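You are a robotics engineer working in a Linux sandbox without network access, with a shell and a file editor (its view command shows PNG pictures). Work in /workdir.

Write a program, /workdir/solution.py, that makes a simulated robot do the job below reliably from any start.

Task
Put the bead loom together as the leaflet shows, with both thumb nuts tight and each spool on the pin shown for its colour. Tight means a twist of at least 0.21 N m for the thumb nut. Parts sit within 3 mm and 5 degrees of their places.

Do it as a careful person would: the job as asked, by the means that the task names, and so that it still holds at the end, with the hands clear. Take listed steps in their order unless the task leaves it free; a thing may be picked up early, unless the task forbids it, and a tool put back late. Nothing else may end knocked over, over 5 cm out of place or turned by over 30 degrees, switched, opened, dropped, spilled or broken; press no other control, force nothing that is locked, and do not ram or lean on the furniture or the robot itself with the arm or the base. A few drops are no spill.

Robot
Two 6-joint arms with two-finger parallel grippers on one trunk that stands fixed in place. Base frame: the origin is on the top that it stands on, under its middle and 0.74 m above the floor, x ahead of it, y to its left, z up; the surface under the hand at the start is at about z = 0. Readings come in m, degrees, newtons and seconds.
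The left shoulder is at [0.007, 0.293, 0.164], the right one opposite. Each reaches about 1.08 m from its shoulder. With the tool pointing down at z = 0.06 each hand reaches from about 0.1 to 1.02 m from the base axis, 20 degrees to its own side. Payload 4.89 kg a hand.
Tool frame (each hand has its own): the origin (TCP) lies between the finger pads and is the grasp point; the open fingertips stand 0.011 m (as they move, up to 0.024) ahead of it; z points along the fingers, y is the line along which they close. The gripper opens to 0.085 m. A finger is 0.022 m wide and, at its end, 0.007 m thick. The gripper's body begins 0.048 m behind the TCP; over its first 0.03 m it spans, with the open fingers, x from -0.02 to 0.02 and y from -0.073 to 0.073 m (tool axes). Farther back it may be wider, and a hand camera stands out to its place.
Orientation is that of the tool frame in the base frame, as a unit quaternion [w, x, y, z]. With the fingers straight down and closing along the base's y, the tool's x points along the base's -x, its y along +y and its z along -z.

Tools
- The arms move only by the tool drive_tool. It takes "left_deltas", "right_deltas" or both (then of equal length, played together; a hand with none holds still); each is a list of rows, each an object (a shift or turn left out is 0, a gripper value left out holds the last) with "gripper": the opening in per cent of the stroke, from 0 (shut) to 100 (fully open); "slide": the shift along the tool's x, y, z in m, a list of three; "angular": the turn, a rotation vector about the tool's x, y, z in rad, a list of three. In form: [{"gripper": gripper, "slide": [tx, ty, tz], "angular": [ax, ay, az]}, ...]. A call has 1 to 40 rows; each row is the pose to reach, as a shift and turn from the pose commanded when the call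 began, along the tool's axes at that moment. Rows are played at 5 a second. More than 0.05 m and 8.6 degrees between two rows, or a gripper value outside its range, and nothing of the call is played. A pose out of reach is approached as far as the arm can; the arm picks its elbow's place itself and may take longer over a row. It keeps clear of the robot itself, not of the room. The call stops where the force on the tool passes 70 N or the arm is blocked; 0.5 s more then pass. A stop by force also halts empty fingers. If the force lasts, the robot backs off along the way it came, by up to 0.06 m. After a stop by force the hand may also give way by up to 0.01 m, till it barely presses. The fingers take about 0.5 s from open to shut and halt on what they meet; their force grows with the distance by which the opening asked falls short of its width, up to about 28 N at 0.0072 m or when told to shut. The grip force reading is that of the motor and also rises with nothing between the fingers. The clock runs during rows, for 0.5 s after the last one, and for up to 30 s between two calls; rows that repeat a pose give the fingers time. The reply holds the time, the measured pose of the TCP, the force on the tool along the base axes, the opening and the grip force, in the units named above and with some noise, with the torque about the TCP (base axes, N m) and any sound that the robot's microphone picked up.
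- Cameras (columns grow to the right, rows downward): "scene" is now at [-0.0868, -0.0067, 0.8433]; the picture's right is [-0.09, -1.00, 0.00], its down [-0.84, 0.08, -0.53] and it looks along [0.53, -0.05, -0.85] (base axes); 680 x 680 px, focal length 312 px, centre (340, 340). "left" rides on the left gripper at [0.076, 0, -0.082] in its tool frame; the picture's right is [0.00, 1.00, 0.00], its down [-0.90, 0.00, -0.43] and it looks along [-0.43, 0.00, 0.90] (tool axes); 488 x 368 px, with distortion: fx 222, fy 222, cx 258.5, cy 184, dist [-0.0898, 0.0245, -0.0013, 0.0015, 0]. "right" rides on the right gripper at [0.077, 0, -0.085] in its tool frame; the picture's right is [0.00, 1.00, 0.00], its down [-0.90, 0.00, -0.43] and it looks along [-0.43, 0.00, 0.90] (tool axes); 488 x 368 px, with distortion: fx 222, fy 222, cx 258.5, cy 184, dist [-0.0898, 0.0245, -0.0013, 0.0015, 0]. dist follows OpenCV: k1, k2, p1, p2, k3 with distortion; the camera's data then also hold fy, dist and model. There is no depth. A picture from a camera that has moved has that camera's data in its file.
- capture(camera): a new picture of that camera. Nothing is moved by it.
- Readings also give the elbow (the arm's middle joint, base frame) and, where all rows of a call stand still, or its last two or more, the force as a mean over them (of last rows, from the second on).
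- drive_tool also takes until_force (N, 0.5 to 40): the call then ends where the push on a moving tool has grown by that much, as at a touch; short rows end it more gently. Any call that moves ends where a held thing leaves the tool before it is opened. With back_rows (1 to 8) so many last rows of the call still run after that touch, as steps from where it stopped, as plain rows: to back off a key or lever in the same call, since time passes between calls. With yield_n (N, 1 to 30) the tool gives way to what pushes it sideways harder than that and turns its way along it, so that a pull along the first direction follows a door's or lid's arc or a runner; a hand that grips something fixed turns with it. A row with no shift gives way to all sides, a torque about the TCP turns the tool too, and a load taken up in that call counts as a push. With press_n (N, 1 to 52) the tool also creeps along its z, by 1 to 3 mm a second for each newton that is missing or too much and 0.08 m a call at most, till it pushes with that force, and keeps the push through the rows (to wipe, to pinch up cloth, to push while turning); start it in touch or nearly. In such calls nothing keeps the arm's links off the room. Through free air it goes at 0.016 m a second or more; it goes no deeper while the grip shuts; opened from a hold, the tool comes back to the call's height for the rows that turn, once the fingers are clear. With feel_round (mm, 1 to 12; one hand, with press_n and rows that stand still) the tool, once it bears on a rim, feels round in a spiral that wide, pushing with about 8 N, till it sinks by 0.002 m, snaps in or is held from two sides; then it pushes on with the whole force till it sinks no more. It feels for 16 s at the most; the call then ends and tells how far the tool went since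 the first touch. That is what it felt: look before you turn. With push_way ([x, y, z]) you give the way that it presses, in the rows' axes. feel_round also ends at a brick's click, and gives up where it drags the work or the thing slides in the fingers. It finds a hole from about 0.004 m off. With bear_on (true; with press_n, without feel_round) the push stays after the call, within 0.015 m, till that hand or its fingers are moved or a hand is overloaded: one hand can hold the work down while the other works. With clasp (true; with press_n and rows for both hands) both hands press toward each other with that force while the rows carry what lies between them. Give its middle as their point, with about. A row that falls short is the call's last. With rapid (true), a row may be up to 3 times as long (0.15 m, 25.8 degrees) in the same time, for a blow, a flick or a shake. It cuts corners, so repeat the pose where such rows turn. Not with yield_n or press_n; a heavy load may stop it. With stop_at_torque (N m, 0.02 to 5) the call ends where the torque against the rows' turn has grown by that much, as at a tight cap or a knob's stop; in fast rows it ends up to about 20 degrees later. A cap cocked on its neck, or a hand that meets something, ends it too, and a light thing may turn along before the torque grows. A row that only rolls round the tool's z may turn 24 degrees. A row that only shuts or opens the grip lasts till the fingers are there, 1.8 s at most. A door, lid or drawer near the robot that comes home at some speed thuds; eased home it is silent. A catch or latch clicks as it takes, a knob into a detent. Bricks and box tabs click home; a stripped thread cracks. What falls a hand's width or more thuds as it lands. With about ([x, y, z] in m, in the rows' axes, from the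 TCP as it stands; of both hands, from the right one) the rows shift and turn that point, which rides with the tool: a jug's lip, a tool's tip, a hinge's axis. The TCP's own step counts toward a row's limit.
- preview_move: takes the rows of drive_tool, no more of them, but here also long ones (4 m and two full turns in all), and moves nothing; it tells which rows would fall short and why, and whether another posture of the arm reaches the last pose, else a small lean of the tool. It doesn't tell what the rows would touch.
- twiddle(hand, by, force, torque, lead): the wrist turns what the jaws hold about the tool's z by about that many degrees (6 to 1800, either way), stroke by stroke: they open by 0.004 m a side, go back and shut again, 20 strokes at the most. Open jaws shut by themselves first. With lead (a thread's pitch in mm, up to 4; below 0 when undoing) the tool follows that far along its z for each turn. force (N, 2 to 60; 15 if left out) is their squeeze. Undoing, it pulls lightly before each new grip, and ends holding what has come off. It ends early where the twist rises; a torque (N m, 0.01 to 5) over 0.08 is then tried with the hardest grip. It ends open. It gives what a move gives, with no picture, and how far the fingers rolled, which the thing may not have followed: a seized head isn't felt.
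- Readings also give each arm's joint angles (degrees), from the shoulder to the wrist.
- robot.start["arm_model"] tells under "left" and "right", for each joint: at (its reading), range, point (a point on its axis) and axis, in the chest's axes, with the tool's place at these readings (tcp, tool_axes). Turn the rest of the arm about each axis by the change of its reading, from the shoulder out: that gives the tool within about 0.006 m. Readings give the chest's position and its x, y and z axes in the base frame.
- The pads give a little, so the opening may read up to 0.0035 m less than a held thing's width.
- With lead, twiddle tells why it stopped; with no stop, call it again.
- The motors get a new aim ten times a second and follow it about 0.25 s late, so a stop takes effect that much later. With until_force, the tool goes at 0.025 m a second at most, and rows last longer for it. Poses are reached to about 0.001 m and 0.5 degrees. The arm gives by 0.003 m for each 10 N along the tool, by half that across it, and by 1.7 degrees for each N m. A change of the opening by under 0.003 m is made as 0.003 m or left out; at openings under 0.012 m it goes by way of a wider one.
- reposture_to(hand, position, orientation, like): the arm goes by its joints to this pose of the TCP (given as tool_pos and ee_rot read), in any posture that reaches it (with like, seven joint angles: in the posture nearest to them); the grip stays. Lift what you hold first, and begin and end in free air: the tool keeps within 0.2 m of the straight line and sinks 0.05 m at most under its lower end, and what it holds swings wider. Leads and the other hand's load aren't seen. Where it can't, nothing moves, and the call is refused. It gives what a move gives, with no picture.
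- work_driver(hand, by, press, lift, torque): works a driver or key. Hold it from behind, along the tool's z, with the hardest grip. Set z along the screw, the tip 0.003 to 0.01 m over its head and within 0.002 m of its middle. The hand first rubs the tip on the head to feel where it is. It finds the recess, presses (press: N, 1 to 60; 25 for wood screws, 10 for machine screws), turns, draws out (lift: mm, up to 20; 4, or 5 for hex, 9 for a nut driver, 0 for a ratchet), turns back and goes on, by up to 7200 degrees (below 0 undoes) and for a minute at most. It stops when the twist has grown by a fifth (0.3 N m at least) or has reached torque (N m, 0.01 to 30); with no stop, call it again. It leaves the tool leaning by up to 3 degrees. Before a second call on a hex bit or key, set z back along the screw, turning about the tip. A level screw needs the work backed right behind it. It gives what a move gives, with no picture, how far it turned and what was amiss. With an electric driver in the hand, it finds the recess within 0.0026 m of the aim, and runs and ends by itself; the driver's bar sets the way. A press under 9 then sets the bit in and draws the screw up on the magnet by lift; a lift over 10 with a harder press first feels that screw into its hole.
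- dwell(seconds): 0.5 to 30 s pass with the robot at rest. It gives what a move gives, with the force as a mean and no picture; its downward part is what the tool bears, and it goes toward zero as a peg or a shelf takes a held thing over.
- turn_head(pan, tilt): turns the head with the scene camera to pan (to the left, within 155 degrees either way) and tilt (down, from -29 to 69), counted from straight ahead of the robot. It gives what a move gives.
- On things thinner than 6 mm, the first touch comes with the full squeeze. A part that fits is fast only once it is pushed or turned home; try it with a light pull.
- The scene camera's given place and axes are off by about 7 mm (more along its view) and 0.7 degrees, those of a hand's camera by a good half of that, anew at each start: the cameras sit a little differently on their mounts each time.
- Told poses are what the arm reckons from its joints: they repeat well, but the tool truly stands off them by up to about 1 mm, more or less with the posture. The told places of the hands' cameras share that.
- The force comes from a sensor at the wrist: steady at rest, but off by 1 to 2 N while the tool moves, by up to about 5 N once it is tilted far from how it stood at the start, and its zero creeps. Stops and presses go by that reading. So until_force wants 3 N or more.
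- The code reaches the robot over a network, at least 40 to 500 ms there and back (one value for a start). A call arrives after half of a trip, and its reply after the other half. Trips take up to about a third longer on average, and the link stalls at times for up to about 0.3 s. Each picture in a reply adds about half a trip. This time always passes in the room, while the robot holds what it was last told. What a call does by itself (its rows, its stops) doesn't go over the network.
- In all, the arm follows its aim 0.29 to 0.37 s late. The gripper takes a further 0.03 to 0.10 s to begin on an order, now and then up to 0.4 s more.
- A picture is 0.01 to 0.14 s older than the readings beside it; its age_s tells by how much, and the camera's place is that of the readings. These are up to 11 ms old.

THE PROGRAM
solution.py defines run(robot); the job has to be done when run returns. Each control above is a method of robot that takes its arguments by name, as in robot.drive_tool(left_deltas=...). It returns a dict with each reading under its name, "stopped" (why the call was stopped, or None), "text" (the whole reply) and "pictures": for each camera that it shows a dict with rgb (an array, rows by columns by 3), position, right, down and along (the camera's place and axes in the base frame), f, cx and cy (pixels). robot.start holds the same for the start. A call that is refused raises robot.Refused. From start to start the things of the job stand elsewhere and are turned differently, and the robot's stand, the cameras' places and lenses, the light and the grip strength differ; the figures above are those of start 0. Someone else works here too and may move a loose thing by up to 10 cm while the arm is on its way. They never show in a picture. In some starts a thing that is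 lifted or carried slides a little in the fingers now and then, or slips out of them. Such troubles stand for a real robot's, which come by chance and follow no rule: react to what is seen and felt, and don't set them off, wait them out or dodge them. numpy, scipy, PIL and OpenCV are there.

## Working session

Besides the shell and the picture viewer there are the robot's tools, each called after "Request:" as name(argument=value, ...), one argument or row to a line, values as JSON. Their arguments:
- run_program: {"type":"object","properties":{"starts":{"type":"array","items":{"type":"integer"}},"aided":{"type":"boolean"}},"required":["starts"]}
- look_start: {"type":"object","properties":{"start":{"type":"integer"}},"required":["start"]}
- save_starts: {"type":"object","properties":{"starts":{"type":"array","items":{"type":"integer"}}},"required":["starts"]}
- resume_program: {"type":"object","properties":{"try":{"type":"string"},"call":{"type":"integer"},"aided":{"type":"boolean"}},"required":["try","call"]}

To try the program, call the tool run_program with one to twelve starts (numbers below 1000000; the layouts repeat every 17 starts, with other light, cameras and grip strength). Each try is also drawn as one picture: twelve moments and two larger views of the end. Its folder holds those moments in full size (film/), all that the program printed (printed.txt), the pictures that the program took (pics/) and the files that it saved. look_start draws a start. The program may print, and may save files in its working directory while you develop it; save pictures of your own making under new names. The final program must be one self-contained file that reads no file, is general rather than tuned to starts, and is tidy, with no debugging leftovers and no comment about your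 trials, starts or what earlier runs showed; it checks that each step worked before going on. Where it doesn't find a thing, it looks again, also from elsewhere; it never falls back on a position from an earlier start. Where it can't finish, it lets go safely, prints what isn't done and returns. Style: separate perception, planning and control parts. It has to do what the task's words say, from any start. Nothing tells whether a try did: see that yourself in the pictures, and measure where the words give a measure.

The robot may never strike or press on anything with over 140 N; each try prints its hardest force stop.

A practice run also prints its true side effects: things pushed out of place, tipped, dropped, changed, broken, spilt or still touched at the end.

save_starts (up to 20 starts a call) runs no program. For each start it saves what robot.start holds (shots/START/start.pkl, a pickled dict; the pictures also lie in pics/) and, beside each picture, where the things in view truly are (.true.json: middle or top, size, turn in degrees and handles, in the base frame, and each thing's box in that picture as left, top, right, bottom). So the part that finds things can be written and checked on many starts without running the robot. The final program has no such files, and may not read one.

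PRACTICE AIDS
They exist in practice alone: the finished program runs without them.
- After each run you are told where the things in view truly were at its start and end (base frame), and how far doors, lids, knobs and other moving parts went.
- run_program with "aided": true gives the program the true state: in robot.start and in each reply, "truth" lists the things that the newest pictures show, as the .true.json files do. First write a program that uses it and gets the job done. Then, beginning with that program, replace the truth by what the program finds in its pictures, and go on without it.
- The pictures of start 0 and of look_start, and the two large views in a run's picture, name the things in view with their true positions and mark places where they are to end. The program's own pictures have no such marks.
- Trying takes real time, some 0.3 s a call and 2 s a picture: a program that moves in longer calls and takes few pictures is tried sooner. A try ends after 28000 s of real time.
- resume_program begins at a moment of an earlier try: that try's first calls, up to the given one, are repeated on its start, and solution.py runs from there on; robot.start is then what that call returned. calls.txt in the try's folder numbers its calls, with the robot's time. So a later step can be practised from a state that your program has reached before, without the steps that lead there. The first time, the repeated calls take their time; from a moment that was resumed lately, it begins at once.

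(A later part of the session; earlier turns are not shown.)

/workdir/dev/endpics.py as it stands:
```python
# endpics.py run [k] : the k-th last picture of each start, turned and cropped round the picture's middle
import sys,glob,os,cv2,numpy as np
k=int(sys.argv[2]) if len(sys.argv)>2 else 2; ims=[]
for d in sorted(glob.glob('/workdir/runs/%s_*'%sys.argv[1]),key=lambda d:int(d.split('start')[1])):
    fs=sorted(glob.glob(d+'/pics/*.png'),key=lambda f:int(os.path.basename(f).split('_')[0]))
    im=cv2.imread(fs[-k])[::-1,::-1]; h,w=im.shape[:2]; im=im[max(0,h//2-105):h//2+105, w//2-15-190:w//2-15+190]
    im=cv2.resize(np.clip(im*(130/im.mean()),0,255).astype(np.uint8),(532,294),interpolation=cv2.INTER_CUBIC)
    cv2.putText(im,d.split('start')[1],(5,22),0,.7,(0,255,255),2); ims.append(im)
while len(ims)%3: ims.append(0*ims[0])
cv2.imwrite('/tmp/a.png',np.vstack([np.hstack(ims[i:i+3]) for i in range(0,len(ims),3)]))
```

Request:
run_program(
  starts=[181,182,183,184,185,186,188,189,190,192],
)

```text
start 181: the program ran to its end; ended at 864 s after 475 calls; force stops 0; side effects: none; picture: runs/040_start181/film.png
truly, at the start (base frame, m): loom bed middle [0.237, -0.039, 0.024], turned -94.0 degrees; end frame middle [0.341, 0.237, 0.044], turned -65.0 degrees; warp roller middle [0.194, 0.356, 0.02], turned 55.0 degrees; spring comb middle [0.335, 0.38, 0.025], turned -90.0 degrees; thread spool middle [0.347, 0.124, 0.018], turned 129.0 degrees; end frame middle [0.335, -0.292, 0.044], turned 0.0 degrees; warp roller middle [0.335, -0.384, 0.021], turned -90.0 degrees; spring comb middle [0.335, -0.45, 0.025], turned -90.0 degrees; thumb nut middle [0.195, 0.213, 0.017], turned -156.0 degrees; thumb nut middle [0.223, -0.275, 0.017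], turned 90.0 degrees; leaflet middle [0.524, -0.067, 0.133], turned -88.0 degrees; parts board middle [0.295, -0.36, 0.009], turned -90.0 degrees
truly, at the end (base frame, m): loom bed middle [0.246, -0.034, 0.024], turned -95.0 degrees; end frame middle [0.257, 0.08, 0.053], turned 84.0 degrees; warp roller middle [0.261, 0.111, 0.068], turned -96.0 degrees; spring comb middle [0.258, 0.086, 0.088], turned -96.0 degrees; thread spool middle [0.279, -0.075, 0.036], turned 30.0 degrees; end frame middle [0.236, -0.148, 0.053], turned -95.0 degrees; warp roller middle [0.234, -0.18, 0.068], turned -95.0 degrees; spring comb middle [0.236, -0.155, 0.088], turned -95.0 degrees; thread spool middle [0.286, 0.0, 0.036], turned 59.0 degrees; bead dish middle [0.223, -0.032, 0.028], turned 71.0 degrees; thumb nut middle [0.254, 0.05, 0.036], turned -115.0 degrees; thumb nut middle [0.238, -0.119, 0.036], turned 67.0 degrees; parts board middle [0.295, -0.36, 0.009], turned -90.0 degrees; parts board middle [0.295, 0.292, 0.009], turned -90.0 degrees; leaflet middle [0.524, -0.067, 0.133], turned -88.0 degrees; club t-shirt middle [0.242, 0.739, 0.04], its own corners (two of the hem, then the upper outer ends) [[0.23, 0.775, 0.006], [0.216, 0.751, 0.006], [0.261, 0.667, 0.005], [0.176, 0.841, 0.005]], the middle of its top edge [0.269, 0.796, 0.008], 19% lying open
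The left thumb nut is tight at 0.37 N m.
The right thumb nut is tight at 0.39 N m.
Trying again: the red spool is not where it was.
The loom is put together.

start 182: the program ran to its end; ended at 1015 s after 536 calls; force stops 0; side effects: none; picture: runs/040_start182/film.png
truly, at the start (base frame, m): loom bed middle [0.255, -0.024, 0.024], turned 103.0 degrees; end frame middle [0.301, 0.216, 0.044], turned 176.0 degrees; warp roller middle [0.335, 0.314, 0.021], turned -90.0 degrees; spring comb middle [0.335, 0.38, 0.025], turned -90.0 degrees; thread spool middle [0.209, 0.216, 0.027], turned 157.0 degrees; end frame middle [0.335, -0.292, 0.044], turned 0.0 degrees; warp roller middle [0.335, -0.384, 0.021], turned -90.0 degrees; spring comb middle [0.335, -0.45, 0.025], turned -90.0 degrees; thread spool middle [0.236, -0.35, 0.027], turned 70.0 degrees; bead dish middle [0.205, -0.422, 0.019], turned -3.0 degrees; thumb nut middle [0.243, 0.348, 0.017], turned -124.0 degrees; thumb nut middle [0.205, -0.232, 0.013], turned -34.0 degrees; leaflet middle [0.526, -0.054, 0.133], turned -90.0 degrees; parts board middle [0.295, -0.36, 0.009], turned -90.0 degrees; parts board middle [0.295, 0.29, 0.009], turned -90.0 degrees
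truly, at the end (base frame, m): loom bed middle [0.265, -0.02, 0.024], turned 101.0 degrees; end frame middle [0.244, 0.093, 0.053], turned 101.0 degrees; warp roller middle [0.238, 0.124, 0.068], turned 101.0 degrees; spring comb middle [0.242, 0.1, 0.088], turned -79.0 degrees; thread spool middle [0.223, 0.01, 0.036], turned -116.0 degrees; end frame middle [0.287, -0.132, 0.053], turned -80.0 degrees; warp roller middle [0.293, -0.163, 0.068], turned -80.0 degrees; spring comb middle [0.288, -0.139, 0.088], turned 100.0 degrees; thread spool middle [0.238, -0.064, 0.036], turned -144.0 degrees; bead dish middle [0.289, -0.016, 0.028], turned -140.0 degrees; thumb nut middle [0.249, 0.064, 0.036], turned 160.0 degrees; thumb nut middle [0.281, -0.103, 0.036], turned 161.0 degrees; parts board middle [0.295, -0.36, 0.009], turned -90.0 degrees; parts board middle [0.295, 0.29, 0.009], turned -90.0 degrees; leaflet middle [0.526, -0.054, 0.133], turned -90.0 degrees
The right thumb nut is tight at 0.37 N m.
Trying again: there is no room to grip the nut that way.
The left thumb nut is tight at 0.34 N m.
Trying again: the right arm was stopped: stopped in row 11 (right hand): the held thing left the tool; the commanded pose is now the measured one.
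Trying again: there is no room to grip the dish that way.
The loom is put together.

start 183: the program ran to its end; ended at 1107 s after 551 calls; force stops 0; side effects: none; picture: runs/040_start183/film.png
truly, at the start (base frame, m): loom bed middle [0.244, -0.024, 0.024], turned -91.0 degrees; end frame middle [0.335, 0.222, 0.044], turned 0.0 degrees; warp roller middle [0.335, 0.314, 0.021], turned -90.0 degrees; spring comb middle [0.335, 0.38, 0.025], turned -90.0 degrees; end frame middle [0.332, -0.284, 0.044], turned -1.0 degrees; warp roller middle [0.331, -0.376, 0.021], turned -91.0 degrees; spring comb middle [0.329, -0.442, 0.025], turned -91.0 degrees; thread spool middle [0.22, -0.325, 0.027], turned -91.0 degrees; bead dish middle [0.224, -0.412, 0.019], turned -91.0 degrees; thumb nut middle [0.198, 0.281, 0.017], turned -88.0 degrees; thumb nut middle [0.221, -0.265, 0.017], turned 89.0 degrees; leaflet middle [0.529, -0.066, 0.133], turned -90.0 degrees; parts board middle [0.291, -0.351, 0.009], turned -91.0 degrees; parts board middle [0.295, 0.29, 0.009], turned -90.0 degrees
truly, at the end (base frame, m): loom bed middle [0.243, -0.017, 0.024], turned -92.0 degrees; end frame middle [0.247, 0.098, 0.053], turned 88.0 degrees; warp roller middle [0.249, 0.129, 0.068], turned 88.0 degrees; spring comb middle [0.247, 0.104, 0.088], turned -92.0 degrees; thread spool middle [0.278, -0.056, 0.036], turned -56.0 degrees; end frame middle [0.24, -0.132, 0.053], turned -92.0 degrees; warp roller middle [0.239, -0.163, 0.068], turned -92.0 degrees; spring comb middle [0.24, -0.139, 0.088], turned -92.0 degrees; thread spool middle [0.281, 0.02, 0.036], turned 98.0 degrees; bead dish middle [0.22, -0.017, 0.028], turned -64.0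 degrees; thumb nut middle [0.245, 0.068, 0.036], turned -128.0 degrees; thumb nut middle [0.241, -0.102, 0.036], turned 107.0 degrees; parts board middle [0.291, -0.351, 0.009], turned -91.0 degrees; parts board middle [0.295, 0.291, 0.009], turned -90.0 degrees; leaflet middle [0.529, -0.066, 0.133], turned -90.0 degrees
Trying again: the frame is not where it was.
The left thumb nut is tight at 0.30 N m.
The right thumb nut is tight at 0.28 N m.
The loom is put together.

start 184: the program ran to its end; ended at 1093 s after 483 calls; force stops 0; side effects: none; picture: runs/040_start184/film.png
truly, at the start (base frame, m): loom bed middle [0.254, -0.082, 0.024], turned -93.0 degrees; end frame middle [0.335, 0.172, 0.044], turned 0.0 degrees; warp roller middle [0.335, 0.264, 0.021], turned -90.0 degrees; spring comb middle [0.335, 0.33, 0.025], turned -90.0 degrees; end frame middle [0.326, -0.347, 0.044], turned -4.0 degrees; warp roller middle [0.319, -0.439, 0.021], turned -94.0 degrees; spring comb middle [0.314, -0.505, 0.025], turned -94.0 degrees; thread spool middle [0.239, -0.369, 0.027], turned 51.0 degrees; bead dish middle [0.211, -0.469, 0.019], turned -94.0 degrees; thumb nut middle [0.218, 0.266, 0.017], turned 32.0 degrees; thumb nut middle [0.205, -0.299, 0.017], turned 164.0 degrees; leaflet middle [0.523, -0.085, 0.133], turned -88.0 degrees; parts board middle [0.281, -0.412, 0.009], turned -94.0 degrees; parts board middle [0.295, 0.24, 0.009], turned -90.0 degrees
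truly, at the end (base frame, m): loom bed middle [0.262, -0.086, 0.024], turned -94.0 degrees; end frame middle [0.27, 0.029, 0.053], turned 86.0 degrees; warp roller middle [0.273, 0.06, 0.068], turned 86.0 degrees; spring comb middle [0.271, 0.035, 0.088], turned -94.0 degrees; thread spool middle [0.295, -0.127, 0.036], turned -129.0 degrees; end frame middle [0.254, -0.201, 0.053], turned -94.0 degrees; warp roller middle [0.252, -0.232, 0.068], turned -94.0 degrees; spring comb middle [0.254, -0.207, 0.088], turned 86.0 degrees; thread spool middle [0.3, -0.051, 0.036], turned -134.0 degrees; bead dish middle [0.238, -0.084, 0.028], turned 25.0 degrees; thumb nut middle [0.267, -0.001, 0.036], turned -114.0 degrees; thumb nut middle [0.256, -0.17, 0.036], turned 158.0 degrees; parts board middle [0.281, -0.412, 0.009], turned -94.0 degrees; parts board middle [0.295, 0.24, 0.009], turned -90.0 degrees; leaflet middle [0.523, -0.085, 0.133], turned -88.0 degrees
The left thumb nut is tight at 0.47 N m.
The right thumb nut is tight at 0.45 N m.
Trying again: there is no room to grip the dish that way.
The loom is put together.

start 185: the program ran to its end; ended at 1123 s after 482 calls; force stops 0; side effects: none; picture: runs/040_start185/film.png
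truly, at the start (base frame, m): loom bed middle [0.24, -0.103, 0.024], turned -130.0 degrees; end frame middle [0.335, 0.172, 0.044], turned 0.0 degrees; warp roller middle [0.335, 0.264, 0.021], turned -90.0 degrees; spring comb middle [0.335, 0.33, 0.025], turned -90.0 degrees; thread spool middle [0.247, 0.086, 0.013], turned -6.0 degrees; end frame middle [0.335, -0.342, 0.044], turned 0.0 degrees; warp roller middle [0.335, -0.434, 0.021], turned -90.0 degrees; spring comb middle [0.335, -0.5, 0.025], turned -90.0 degrees; thread spool middle [0.242, -0.387, 0.027], turned -23.0 degrees; bead dish middle [0.229, -0.472, 0.019], turned -90.0 degrees; thumb nut middle [0.227, 0.282, 0.017], turned 75.0 degrees; thumb nut middle [0.202, -0.319, 0.017], turned 58.0 degrees; leaflet middle [0.526, -0.1, 0.133], turned -89.0 degrees; parts board middle [0.295, -0.41, 0.009], turned -90.0 degrees
truly, at the end (base frame, m): loom bed middle [0.241, -0.093, 0.024], turned -133.0 degrees; end frame middle [0.318, -0.008, 0.053], turned 47.0 degrees; warp roller middle [0.339, 0.015, 0.068], turned -133.0 degrees; spring comb middle [0.323, -0.003, 0.088], turned -133.0 degrees; thread spool middle [0.242, -0.145, 0.036], turned 127.0 degrees; end frame middle [0.163, -0.177, 0.053], turned -132.0 degrees; warp roller middle [0.142, -0.201, 0.068], turned 48.0 degrees; spring comb middle [0.158, -0.182, 0.088], turned -132.0 degrees; thread spool middle [0.293, -0.089, 0.036], turned 0.0 degrees; bead dish middle [0.223, -0.076, 0.028], turned 97.0 degrees; thumb nut middle [0.298, -0.031, 0.036], turned 18.0 degrees; thumb nut middle [0.183, -0.156, 0.036], turned 120.0 degrees; parts board middle [0.291, -0.407, 0.009], turned -90.0 degrees; parts board middle [0.295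, 0.241, 0.009], turned -90.0 degrees; leaflet middle [0.526, -0.1, 0.133], turned -89.0 degrees; club t-shirt middle [0.242, 0.689, 0.04], its own corners (two of the hem, then the upper outer ends) [[0.23, 0.725, 0.006], [0.216, 0.701, 0.006], [0.26, 0.617, 0.005], [0.176, 0.792, 0.005]], the middle of its top edge [0.269, 0.746, 0.008], 19% lying open
Trying again: the frame is not where it was.
The left thumb nut is tight at 0.40 N m.
The right thumb nut is tight at 0.42 N m.
The loom is put together.

start 186: the program ran to its end; ended at 959 s after 548 calls; force stops 0; side effects: none; picture: runs/040_start186/film.png
truly, at the start (base frame, m): loom bed middle [0.235, 0.021, 0.024], turned -84.0 degrees; end frame middle [0.335, 0.272, 0.044], turned 0.0 degrees; warp roller middle [0.335, 0.364, 0.021], turned -90.0 degrees; spring comb middle [0.335, 0.43, 0.025], turned -90.0 degrees; thread spool middle [0.372, 0.145, 0.018], turned 57.0 degrees; end frame middle [0.335, -0.242, 0.044], turned 0.0 degrees; warp roller middle [0.335, -0.334, 0.021], turned -90.0 degrees; spring comb middle [0.335, -0.4, 0.025], turned -90.0 degrees; thread spool middle [0.24, -0.288, 0.027], turned -135.0 degrees; bead dish middle [0.229, -0.372, 0.019], turned -90.0 degrees; thumb nut middle [0.23, -0.205, 0.017], turned -53.0 degrees; leaflet middle [0.525, 0.015, 0.133], turned -90.0 degrees; parts board middle [0.295, 0.34, 0.009], turned -90.0 degrees; parts board middle [0.295, -0.31, 0.009], turned -90.0 degrees
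truly, at the end (base frame, m): loom bed middle [0.235, 0.014, 0.024], turned -85.0 degrees; end frame middle [0.226, 0.129, 0.053], turned 94.0 degrees; warp roller middle [0.225, 0.16, 0.068], turned 94.0 degrees; spring comb middle [0.226, 0.135, 0.088], turned -86.0 degrees; thread spool middle [0.275, -0.02, 0.036], turned -27.0 degrees; end frame middle [0.244, -0.101, 0.053], turned -86.0 degrees; warp roller middle [0.247, -0.132, 0.068], turned -86.0 degrees; spring comb middle [0.245, -0.107, 0.088], turned -86.0 degrees; thread spool middle [0.268, 0.055, 0.036], turned 96.0 degrees; bead dish middle [0.211, 0.012, 0.028], turned -162.0 degrees; thumb nut middle [0.228, 0.099, 0.036], turned -34.0 degrees; thumb nut middle [0.242, -0.07, 0.036], turned 146.0 degrees; parts board middle [0.295, 0.34, 0.009], turned -90.0 degrees; parts board middle [0.295, -0.311, 0.009], turned -90.0 degrees; leaflet middle [0.525, 0.015, 0.133], turned -90.0 degrees
The left thumb nut is tight at 0.28 N m.
The right thumb nut is tight at 0.28 N m.
The loom is put together.

start 188: the program ran to its end; ended at 924 s after 450 calls; force stops 0; side effects: none; picture: runs/040_start188/film.png
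truly, at the start (base frame, m): loom bed middle [0.222, -0.025, 0.024], turned -82.0 degrees; end frame middle [0.335, 0.222, 0.044], turned 0.0 degrees; warp roller middle [0.335, 0.314, 0.021], turned -90.0 degrees; spring comb middle [0.335, 0.38, 0.025], turned -90.0 degrees; thread spool middle [0.243, 0.338, 0.027], turned -112.0 degrees; end frame middle [0.335, -0.292, 0.044], turned 0.0 degrees; warp roller middle [0.335, -0.384, 0.021], turned -90.0 degrees; spring comb middle [0.335, -0.45, 0.025], turned -90.0 degrees; thread spool middle [0.25, -0.321, 0.027], turned -50.0 degrees; bead dish middle [0.229, -0.422, 0.019], turned -90.0 degrees; thumb nut middle [0.251, 0.201, 0.017], turned 166.0 degrees; thumb nut middle [0.202, -0.264, 0.017], turned 121.0 degrees; leaflet middle [0.525, -0.035, 0.133], turned -90.0 degrees; parts board middle [0.295, -0.36, 0.009], turned -90.0 degrees
truly, at the end (base frame, m): loom bed middle [0.226, -0.031, 0.024], turned -88.0 degrees; end frame middle [0.222, 0.084, 0.053], turned 92.0 degrees; warp roller middle [0.221, 0.115, 0.068], turned 92.0 degrees; spring comb middle [0.221, 0.09, 0.088], turned -88.0 degrees; thread spool middle [0.264, -0.067, 0.036], turned -170.0 degrees; end frame middle [0.231, -0.145, 0.053], turned -88.0 degrees; warp roller middle [0.233, -0.177, 0.068], turned -88.0 degrees; spring comb middle [0.231, -0.152, 0.088], turned -88.0 degrees; thread spool middle [0.261, 0.009, 0.036], turned 10.0 degrees; bead dish middle [0.202, -0.032, 0.028], turned 173.0 degrees; thumb nut middle [0.223, 0.054, 0.036], turned -146.0 degrees; thumb nut middle [0.229, -0.116, 0.036], turned 138.0 degrees; parts board middle [0.295, -0.36, 0.009], turned -90.0 degrees; parts board middle [0.295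, 0.29, 0.009], turned -90.0 degrees; leaflet middle [0.525, -0.035, 0.133], turned -90.0 degrees
The left thumb nut is tight at 0.44 N m.
The right thumb nut is tight at 0.42 N m.
The loom is put together.

start 189: the program ran to its end; ended at 777 s after 441 calls; force stops 0; side effects: none; picture: runs/040_start189/film.png
truly, at the start (base frame, m): loom bed middle [0.27, 0.009, 0.024], turned -110.0 degrees; end frame middle [0.385, 0.272, 0.044], turned 0.0 degrees; warp roller middle [0.385, 0.364, 0.021], turned -90.0 degrees; spring comb middle [0.385, 0.43, 0.025], turned -90.0 degrees; thread spool middle [0.264, 0.275, 0.027], turned -75.0 degrees; end frame middle [0.385, -0.242, 0.044], turned 0.0 degrees; warp roller middle [0.385, -0.334, 0.021], turned -90.0 degrees; spring comb middle [0.385, -0.4, 0.025], turned -90.0 degrees; thread spool middle [0.261, -0.311, 0.027], turned 119.0 degrees; bead dish middle [0.279, -0.372, 0.019], turned -90.0 degrees; thumb nut middle [0.279, 0.38, 0.017], turned 75.0 degrees; thumb nut middle [0.298, -0.213, 0.017], turned 21.0 degrees; leaflet middle [0.577, 0.008, 0.133], turned -89.0 degrees; parts board middle [0.345, 0.34, 0.009], turned -90.0 degrees; parts board middle [0.345, -0.31, 0.009], turned -90.0 degrees
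truly, at the end (base frame, m): loom bed middle [0.274, 0.013, 0.024], turned -111.0 degrees; end frame middle [0.315, 0.121, 0.053], turned 69.0 degrees; warp roller middle [0.325, 0.151, 0.068], turned -111.0 degrees; spring comb middle [0.317, 0.127, 0.088], turned -111.0 degrees; thread spool middle [0.295, -0.035, 0.036], turned 176.0 degrees; end frame middle [0.234, -0.095, 0.053], turned -110.0 degrees; warp roller middle [0.224, -0.125, 0.068], turned 70.0 degrees; spring comb middle [0.231, -0.101, 0.088], turned -111.0 degrees; thread spool middle [0.322, 0.036, 0.036], turned -38.0 degrees; bead dish middle [0.252, 0.022, 0.028], turned 90.0 degrees; thumb nut middle [0.304, 0.092, 0.036], turned -5.0 degrees; thumb nut middle [0.244, -0.067, 0.036], turned -28.0 degrees; parts board middle [0.345, 0.34, 0.009], turned -90.0 degrees; parts board middle [0.345, -0.309, 0.009], turned -90.0 degrees
The left thumb nut is tight at 0.42 N m.
The right thumb nut is tight at 0.36 N m.
The loom is put together.

start 190: the program ran to its end; ended at 906 s after 468 calls; force stops 0; side effects: none; picture: runs/040_start190/film.png
truly, at the start (base frame, m): loom bed middle [0.281, 0.016, 0.024], turned -53.0 degrees; end frame middle [0.406, 0.29, 0.044], turned -99.0 degrees; warp roller middle [0.242, 0.389, 0.02], turned -60.0 degrees; spring comb middle [0.385, 0.43, 0.025], turned -90.0 degrees; thread spool middle [0.243, 0.317, 0.027], turned -55.0 degrees; end frame middle [0.378, -0.26, 0.044], turned -3.0 degrees; warp roller middle [0.372, -0.351, 0.021], turned -93.0 degrees; spring comb middle [0.369, -0.417, 0.025], turned -93.0 degrees; thread spool middle [0.263, -0.296, 0.027], turned -93.0 degrees; bead dish middle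 [0.264, -0.383, 0.019], turned -93.0 degrees; thumb nut middle [0.309, 0.228, 0.017], turned 32.0 degrees; thumb nut middle [0.267, -0.236, 0.017], turned 87.0 degrees; leaflet middle [0.575, -0.024, 0.133], turned -91.0 degrees; parts board middle [0.345, 0.34, 0.009], turned -90.0 degrees; parts board middle [0.334, -0.325, 0.009], turned -93.0 degrees; leaflet middle [0.569, -0.315, 0.813], turned -90.0 degrees
truly, at the end (base frame, m): loom bed middle [0.278, 0.018, 0.024], turned -54.0 degrees; end frame middle [0.211, 0.111, 0.053], turned 125.0 degrees; warp roller middle [0.194, 0.137, 0.068], turned -55.0 degrees; spring comb middle [0.208, 0.117, 0.088], turned -55.0 degrees; thread spool middle [0.33, 0.009, 0.036], turned 172.0 degrees; end frame middle [0.345, -0.076, 0.053], turned -54.0 degrees; warp roller middle [0.364, -0.101, 0.068], turned -54.0 degrees; spring comb middle [0.349, -0.081, 0.088], turned -54.0 degrees; thread spool middle [0.286, 0.069, 0.036], turned -148.0 degrees; bead dish middle [0.258, 0.004, 0.028], turned -45.0 degrees; thumb nut middle [0.228, 0.087, 0.036], turned -149.0 degrees; thumb nut middle [0.327, -0.051, 0.036], turned -8.0 degrees; parts board middle [0.345, 0.34, 0.009], turned -90.0 degrees; parts board middle [0.334, -0.325, 0.009], turned -93.0 degrees
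The left thumb nut is tight at 0.34 N m.
The right thumb nut is tight at 0.37 N m.
The loom is put together.

start 192: the program ran to its end; ended at 881 s after 476 calls; force stops 0; side effects: none; picture: runs/040_start192/film.png
truly, at the start (base frame, m): loom bed middle [0.33, -0.045, 0.024], turned -86.0 degrees; end frame middle [0.445, 0.226, 0.044], turned 56.0 degrees; warp roller middle [0.342, 0.302, 0.021], turned -12.0 degrees; spring comb middle [0.435, 0.38, 0.025], turned -90.0 degrees; thread spool middle [0.476, 0.115, 0.018], turned -26.0 degrees; end frame middle [0.435, -0.292, 0.044], turned 0.0 degrees; warp roller middle [0.435, -0.384, 0.021], turned -90.0 degrees; spring comb middle [0.435, -0.45, 0.025], turned -90.0 degrees; thread spool middle [0.347, -0.356, 0.027], turned 86.0 degrees; bead dish middle [0.329, -0.422, 0.019], turned -90.0 degrees; thumb nut middle [0.342, 0.201, 0.017], turned 135.0 degrees; thumb nut middle [0.306, -0.279, 0.017], turned 86.0 degrees; leaflet middle [0.62, -0.035, 0.133], turned -90.0 degrees; parts board middle [0.395, 0.29, 0.009], turned -90.0 degrees; parts board middle [0.395, -0.36, 0.009], turned -90.0 degrees
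truly, at the end (base frame, m): loom bed middle [0.334, -0.049, 0.024], turned -86.0 degrees; end frame middle [0.326, 0.066, 0.053], turned 94.0 degrees; warp roller middle [0.325, 0.097, 0.068], turned 94.0 degrees; spring comb middle [0.326, 0.072, 0.088], turned -86.0 degrees; thread spool middle [0.373, -0.085, 0.036], turned -113.0 degrees; end frame middle [0.342, -0.164, 0.053], turned -87.0 degrees; warp roller middle [0.344, -0.196, 0.068], turned -86.0 degrees; spring comb middle [0.343, -0.171, 0.088], turned -87.0 degrees; thread spool middle [0.367, -0.009, 0.036], turned -47.0 degrees; bead dish middle [0.31, -0.051, 0.028], turned -121.0 degrees; thumb nut middle [0.328, 0.036, 0.036], turned -159.0 degrees; thumb nut middle [0.34, -0.134, 0.036], turned -45.0 degrees; parts board middle [0.395, -0.36, 0.009], turned -90.0 degrees; parts board middle [0.395, 0.29, 0.009], turned -90.0 degrees
The left thumb nut is tight at 0.33 N m.
The right thumb nut is tight at 0.39 N m.
Trying again: the roller is not where it was.
The loom is put together.
```

```bash
cd /workdir; python3 dev/endpics.py 040; cmp solution.py runs/040_start192/solution.py && echo same
cat > /tmp/chk2.py <<'E'
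import numpy as np
D={181:[(.246,-.034),(.257,.08),(.261,.111),(.258,.086),(.236,-.148),(.234,-.18),(.236,-.155),(.279,-.075),(.286,0),(.223,-.032),(.254,.05),(.238,-.119)],
182:[(.265,-.02),(.244,.093),(.238,.124),(.242,.1),(.287,-.132),(.293,-.163),(.288,-.139),(.223,.01),(.238,-.064),(.289,-.016),(.249,.064),(.281,-.103)],
183:[(.243,-.017),(.247,.098),(.249,.129),(.247,.104),(.24,-.132),(.239,-.163),(.24,-.139),(.278,-.056),(.281,.02),(.22,-.017),(.245,.068),(.241,-.102)],
184:[(.262,-.086),(.27,.029),(.273,.06),(.271,.035),(.254,-.201),(.252,-.232),(.254,-.207),(.295,-.127),(.3,-.051),(.238,-.084),(.267,-.001),(.256,-.17)],
185:[(.241,-.093),(.318,-.008),(.339,.015),(.323,-.003),(.163,-.177),(.142,-.201),(.158,-.182),(.242,-.145),(.293,-.089),(.223,-.076),(.298,-.031),(.183,-.156)],
186:[(.235,.014),(.226,.129),(.225,.16),(.226,.135),(.244,-.101),(.247,-.132),(.245,-.107),(.275,-.02),(.268,.055),(.211,.012),(.228,.099),(.242,-.07)],
188:[(.226,-.031),(.222,.084),(.221,.115),(.221,.09),(.231,-.145),(.233,-.177),(.231,-.152),(.264,-.067),(.261,.009),(.202,-.032),(.223,.054),(.229,-.116)],
189:[(.274,.013),(.315,.121),(.325,.151),(.317,.127),(.234,-.095),(.224,-.125),(.231,-.101),(.295,-.035),(.322,.036),(.252,.022),(.304,.092),(.244,-.067)],
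190:[(.278,.018),(.211,.111),(.194,.137),(.208,.117),(.345,-.076),(.364,-.101),(.349,-.081),(.33,.009),(.286,.069),(.258,.004),(.228,.087),(.327,-.051)],
192:[(.334,-.049),(.326,.066),(.325,.097),(.326,.072),(.342,-.164),(.344,-.196),(.343,-.171),(.373,-.085),(.367,-.009),(.31,-.051),(.328,.036),(.34,-.134)]}
for s,v in D.items():
    b=np.array(v[0][:2]); P=np.array(v[1:])-b; u=P[9]-P[10]; u/=np.linalg.norm(u); w=np.array([-u[1],u[0]])
    print(s,' '.join('%4.0f/%3.0f'%(abs(p@u)*1e3,abs(p@w)*1e3) for p in P))
E
python3 /tmp/chk2.py; grep -n -E "^(FRAME_X|STUD_X|.*PIN_X|.*ROLLER_SLOT_X|.*RING_Y).*=" solution.py | head -5
```

```text
same
181  115/  0  146/  1  121/  1  114/  1  146/  2  121/  1   38/ 37   38/ 37    0/ 23   84/  0   85/  0
182  115/  1  147/  1  122/  0  114/  1  146/  1  121/  0   37/ 36   38/ 35    1/ 24   86/  0   85/  0
183  115/  1  146/  3  121/  1  115/  0  146/  1  122/  0   38/ 36   38/ 37    1/ 23   85/  0   85/  0
184  115/  1  146/  1  121/  1  115/  1  146/  0  121/  0   39/ 36   37/ 36    0/ 24   85/  1   84/  1
185  115/  1  146/  1  122/  1  115/  1  147/  0  122/  1   38/ 36   38/ 36    0/ 25   84/  0   86/  0
186  115/  1  146/  2  121/  1  115/  1  146/  0  121/  0   37/ 37   38/ 36    0/ 24   85/  0   84/  0
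188  115/  0  146/  0  121/  1  114/  1  146/  2  121/  1   37/ 37   39/ 36    0/ 24   85/  0   85/  0
189  116/  0  147/  1  122/  0  115/  1  147/  2  122/  0   37/ 37   38/ 37    1/ 24   85/  0   85/  0
190  115/  0  146/  1  121/  1  115/  0  147/  1  122/  0   38/ 37   37/ 36    0/ 24   85/  0   85/  0
192  115/  0  146/  1  121/  1  115/  0  147/  0  122/  0   39/ 36   38/ 36    0/ 24   85/  0   85/  0
210:STUD_X, STUD_TOP, THREAD, DOWEL_X, DOWEL_TOP, FRAME_X = 85, 37, 6, 140, 28, 115
211:PIN_X, PIN_Y, PIN_TOP, RING_Y, RING_TOP, DISH_FLOOR = 38, 36, 48, -24.5, 24, 3
212:ROLLER_SLOT_X, ROLLER_SLOT_FLOOR, COMB_SLOT_X, COMB_SLOT_FLOOR = 32, 46, 7, 54
220:        shape.cylinder((end * PIN_X, PIN_Y), 2.5, BED_TOP, PIN_TOP - 1, "steel", edges=False)
221:    return shape.tube((0, RING_Y), 25, 28, BED_TOP, RING_TOP, "brass", edges=False)
```

View /tmp/a.png

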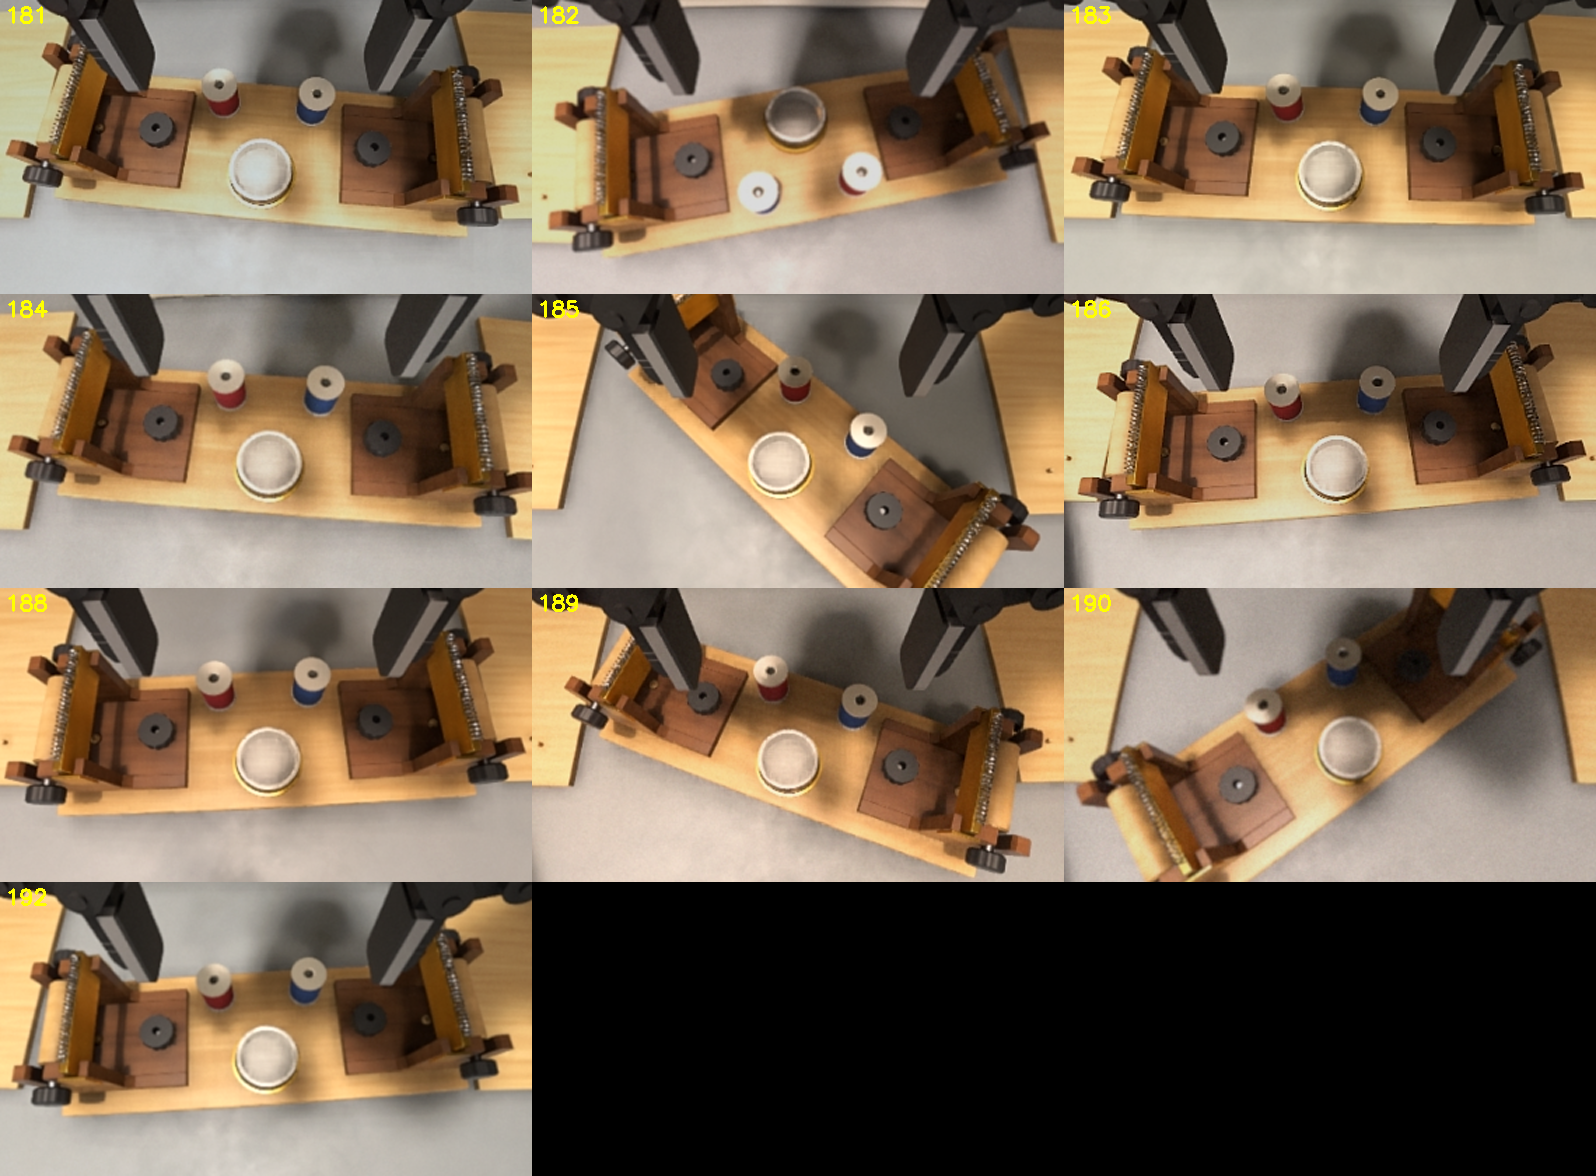

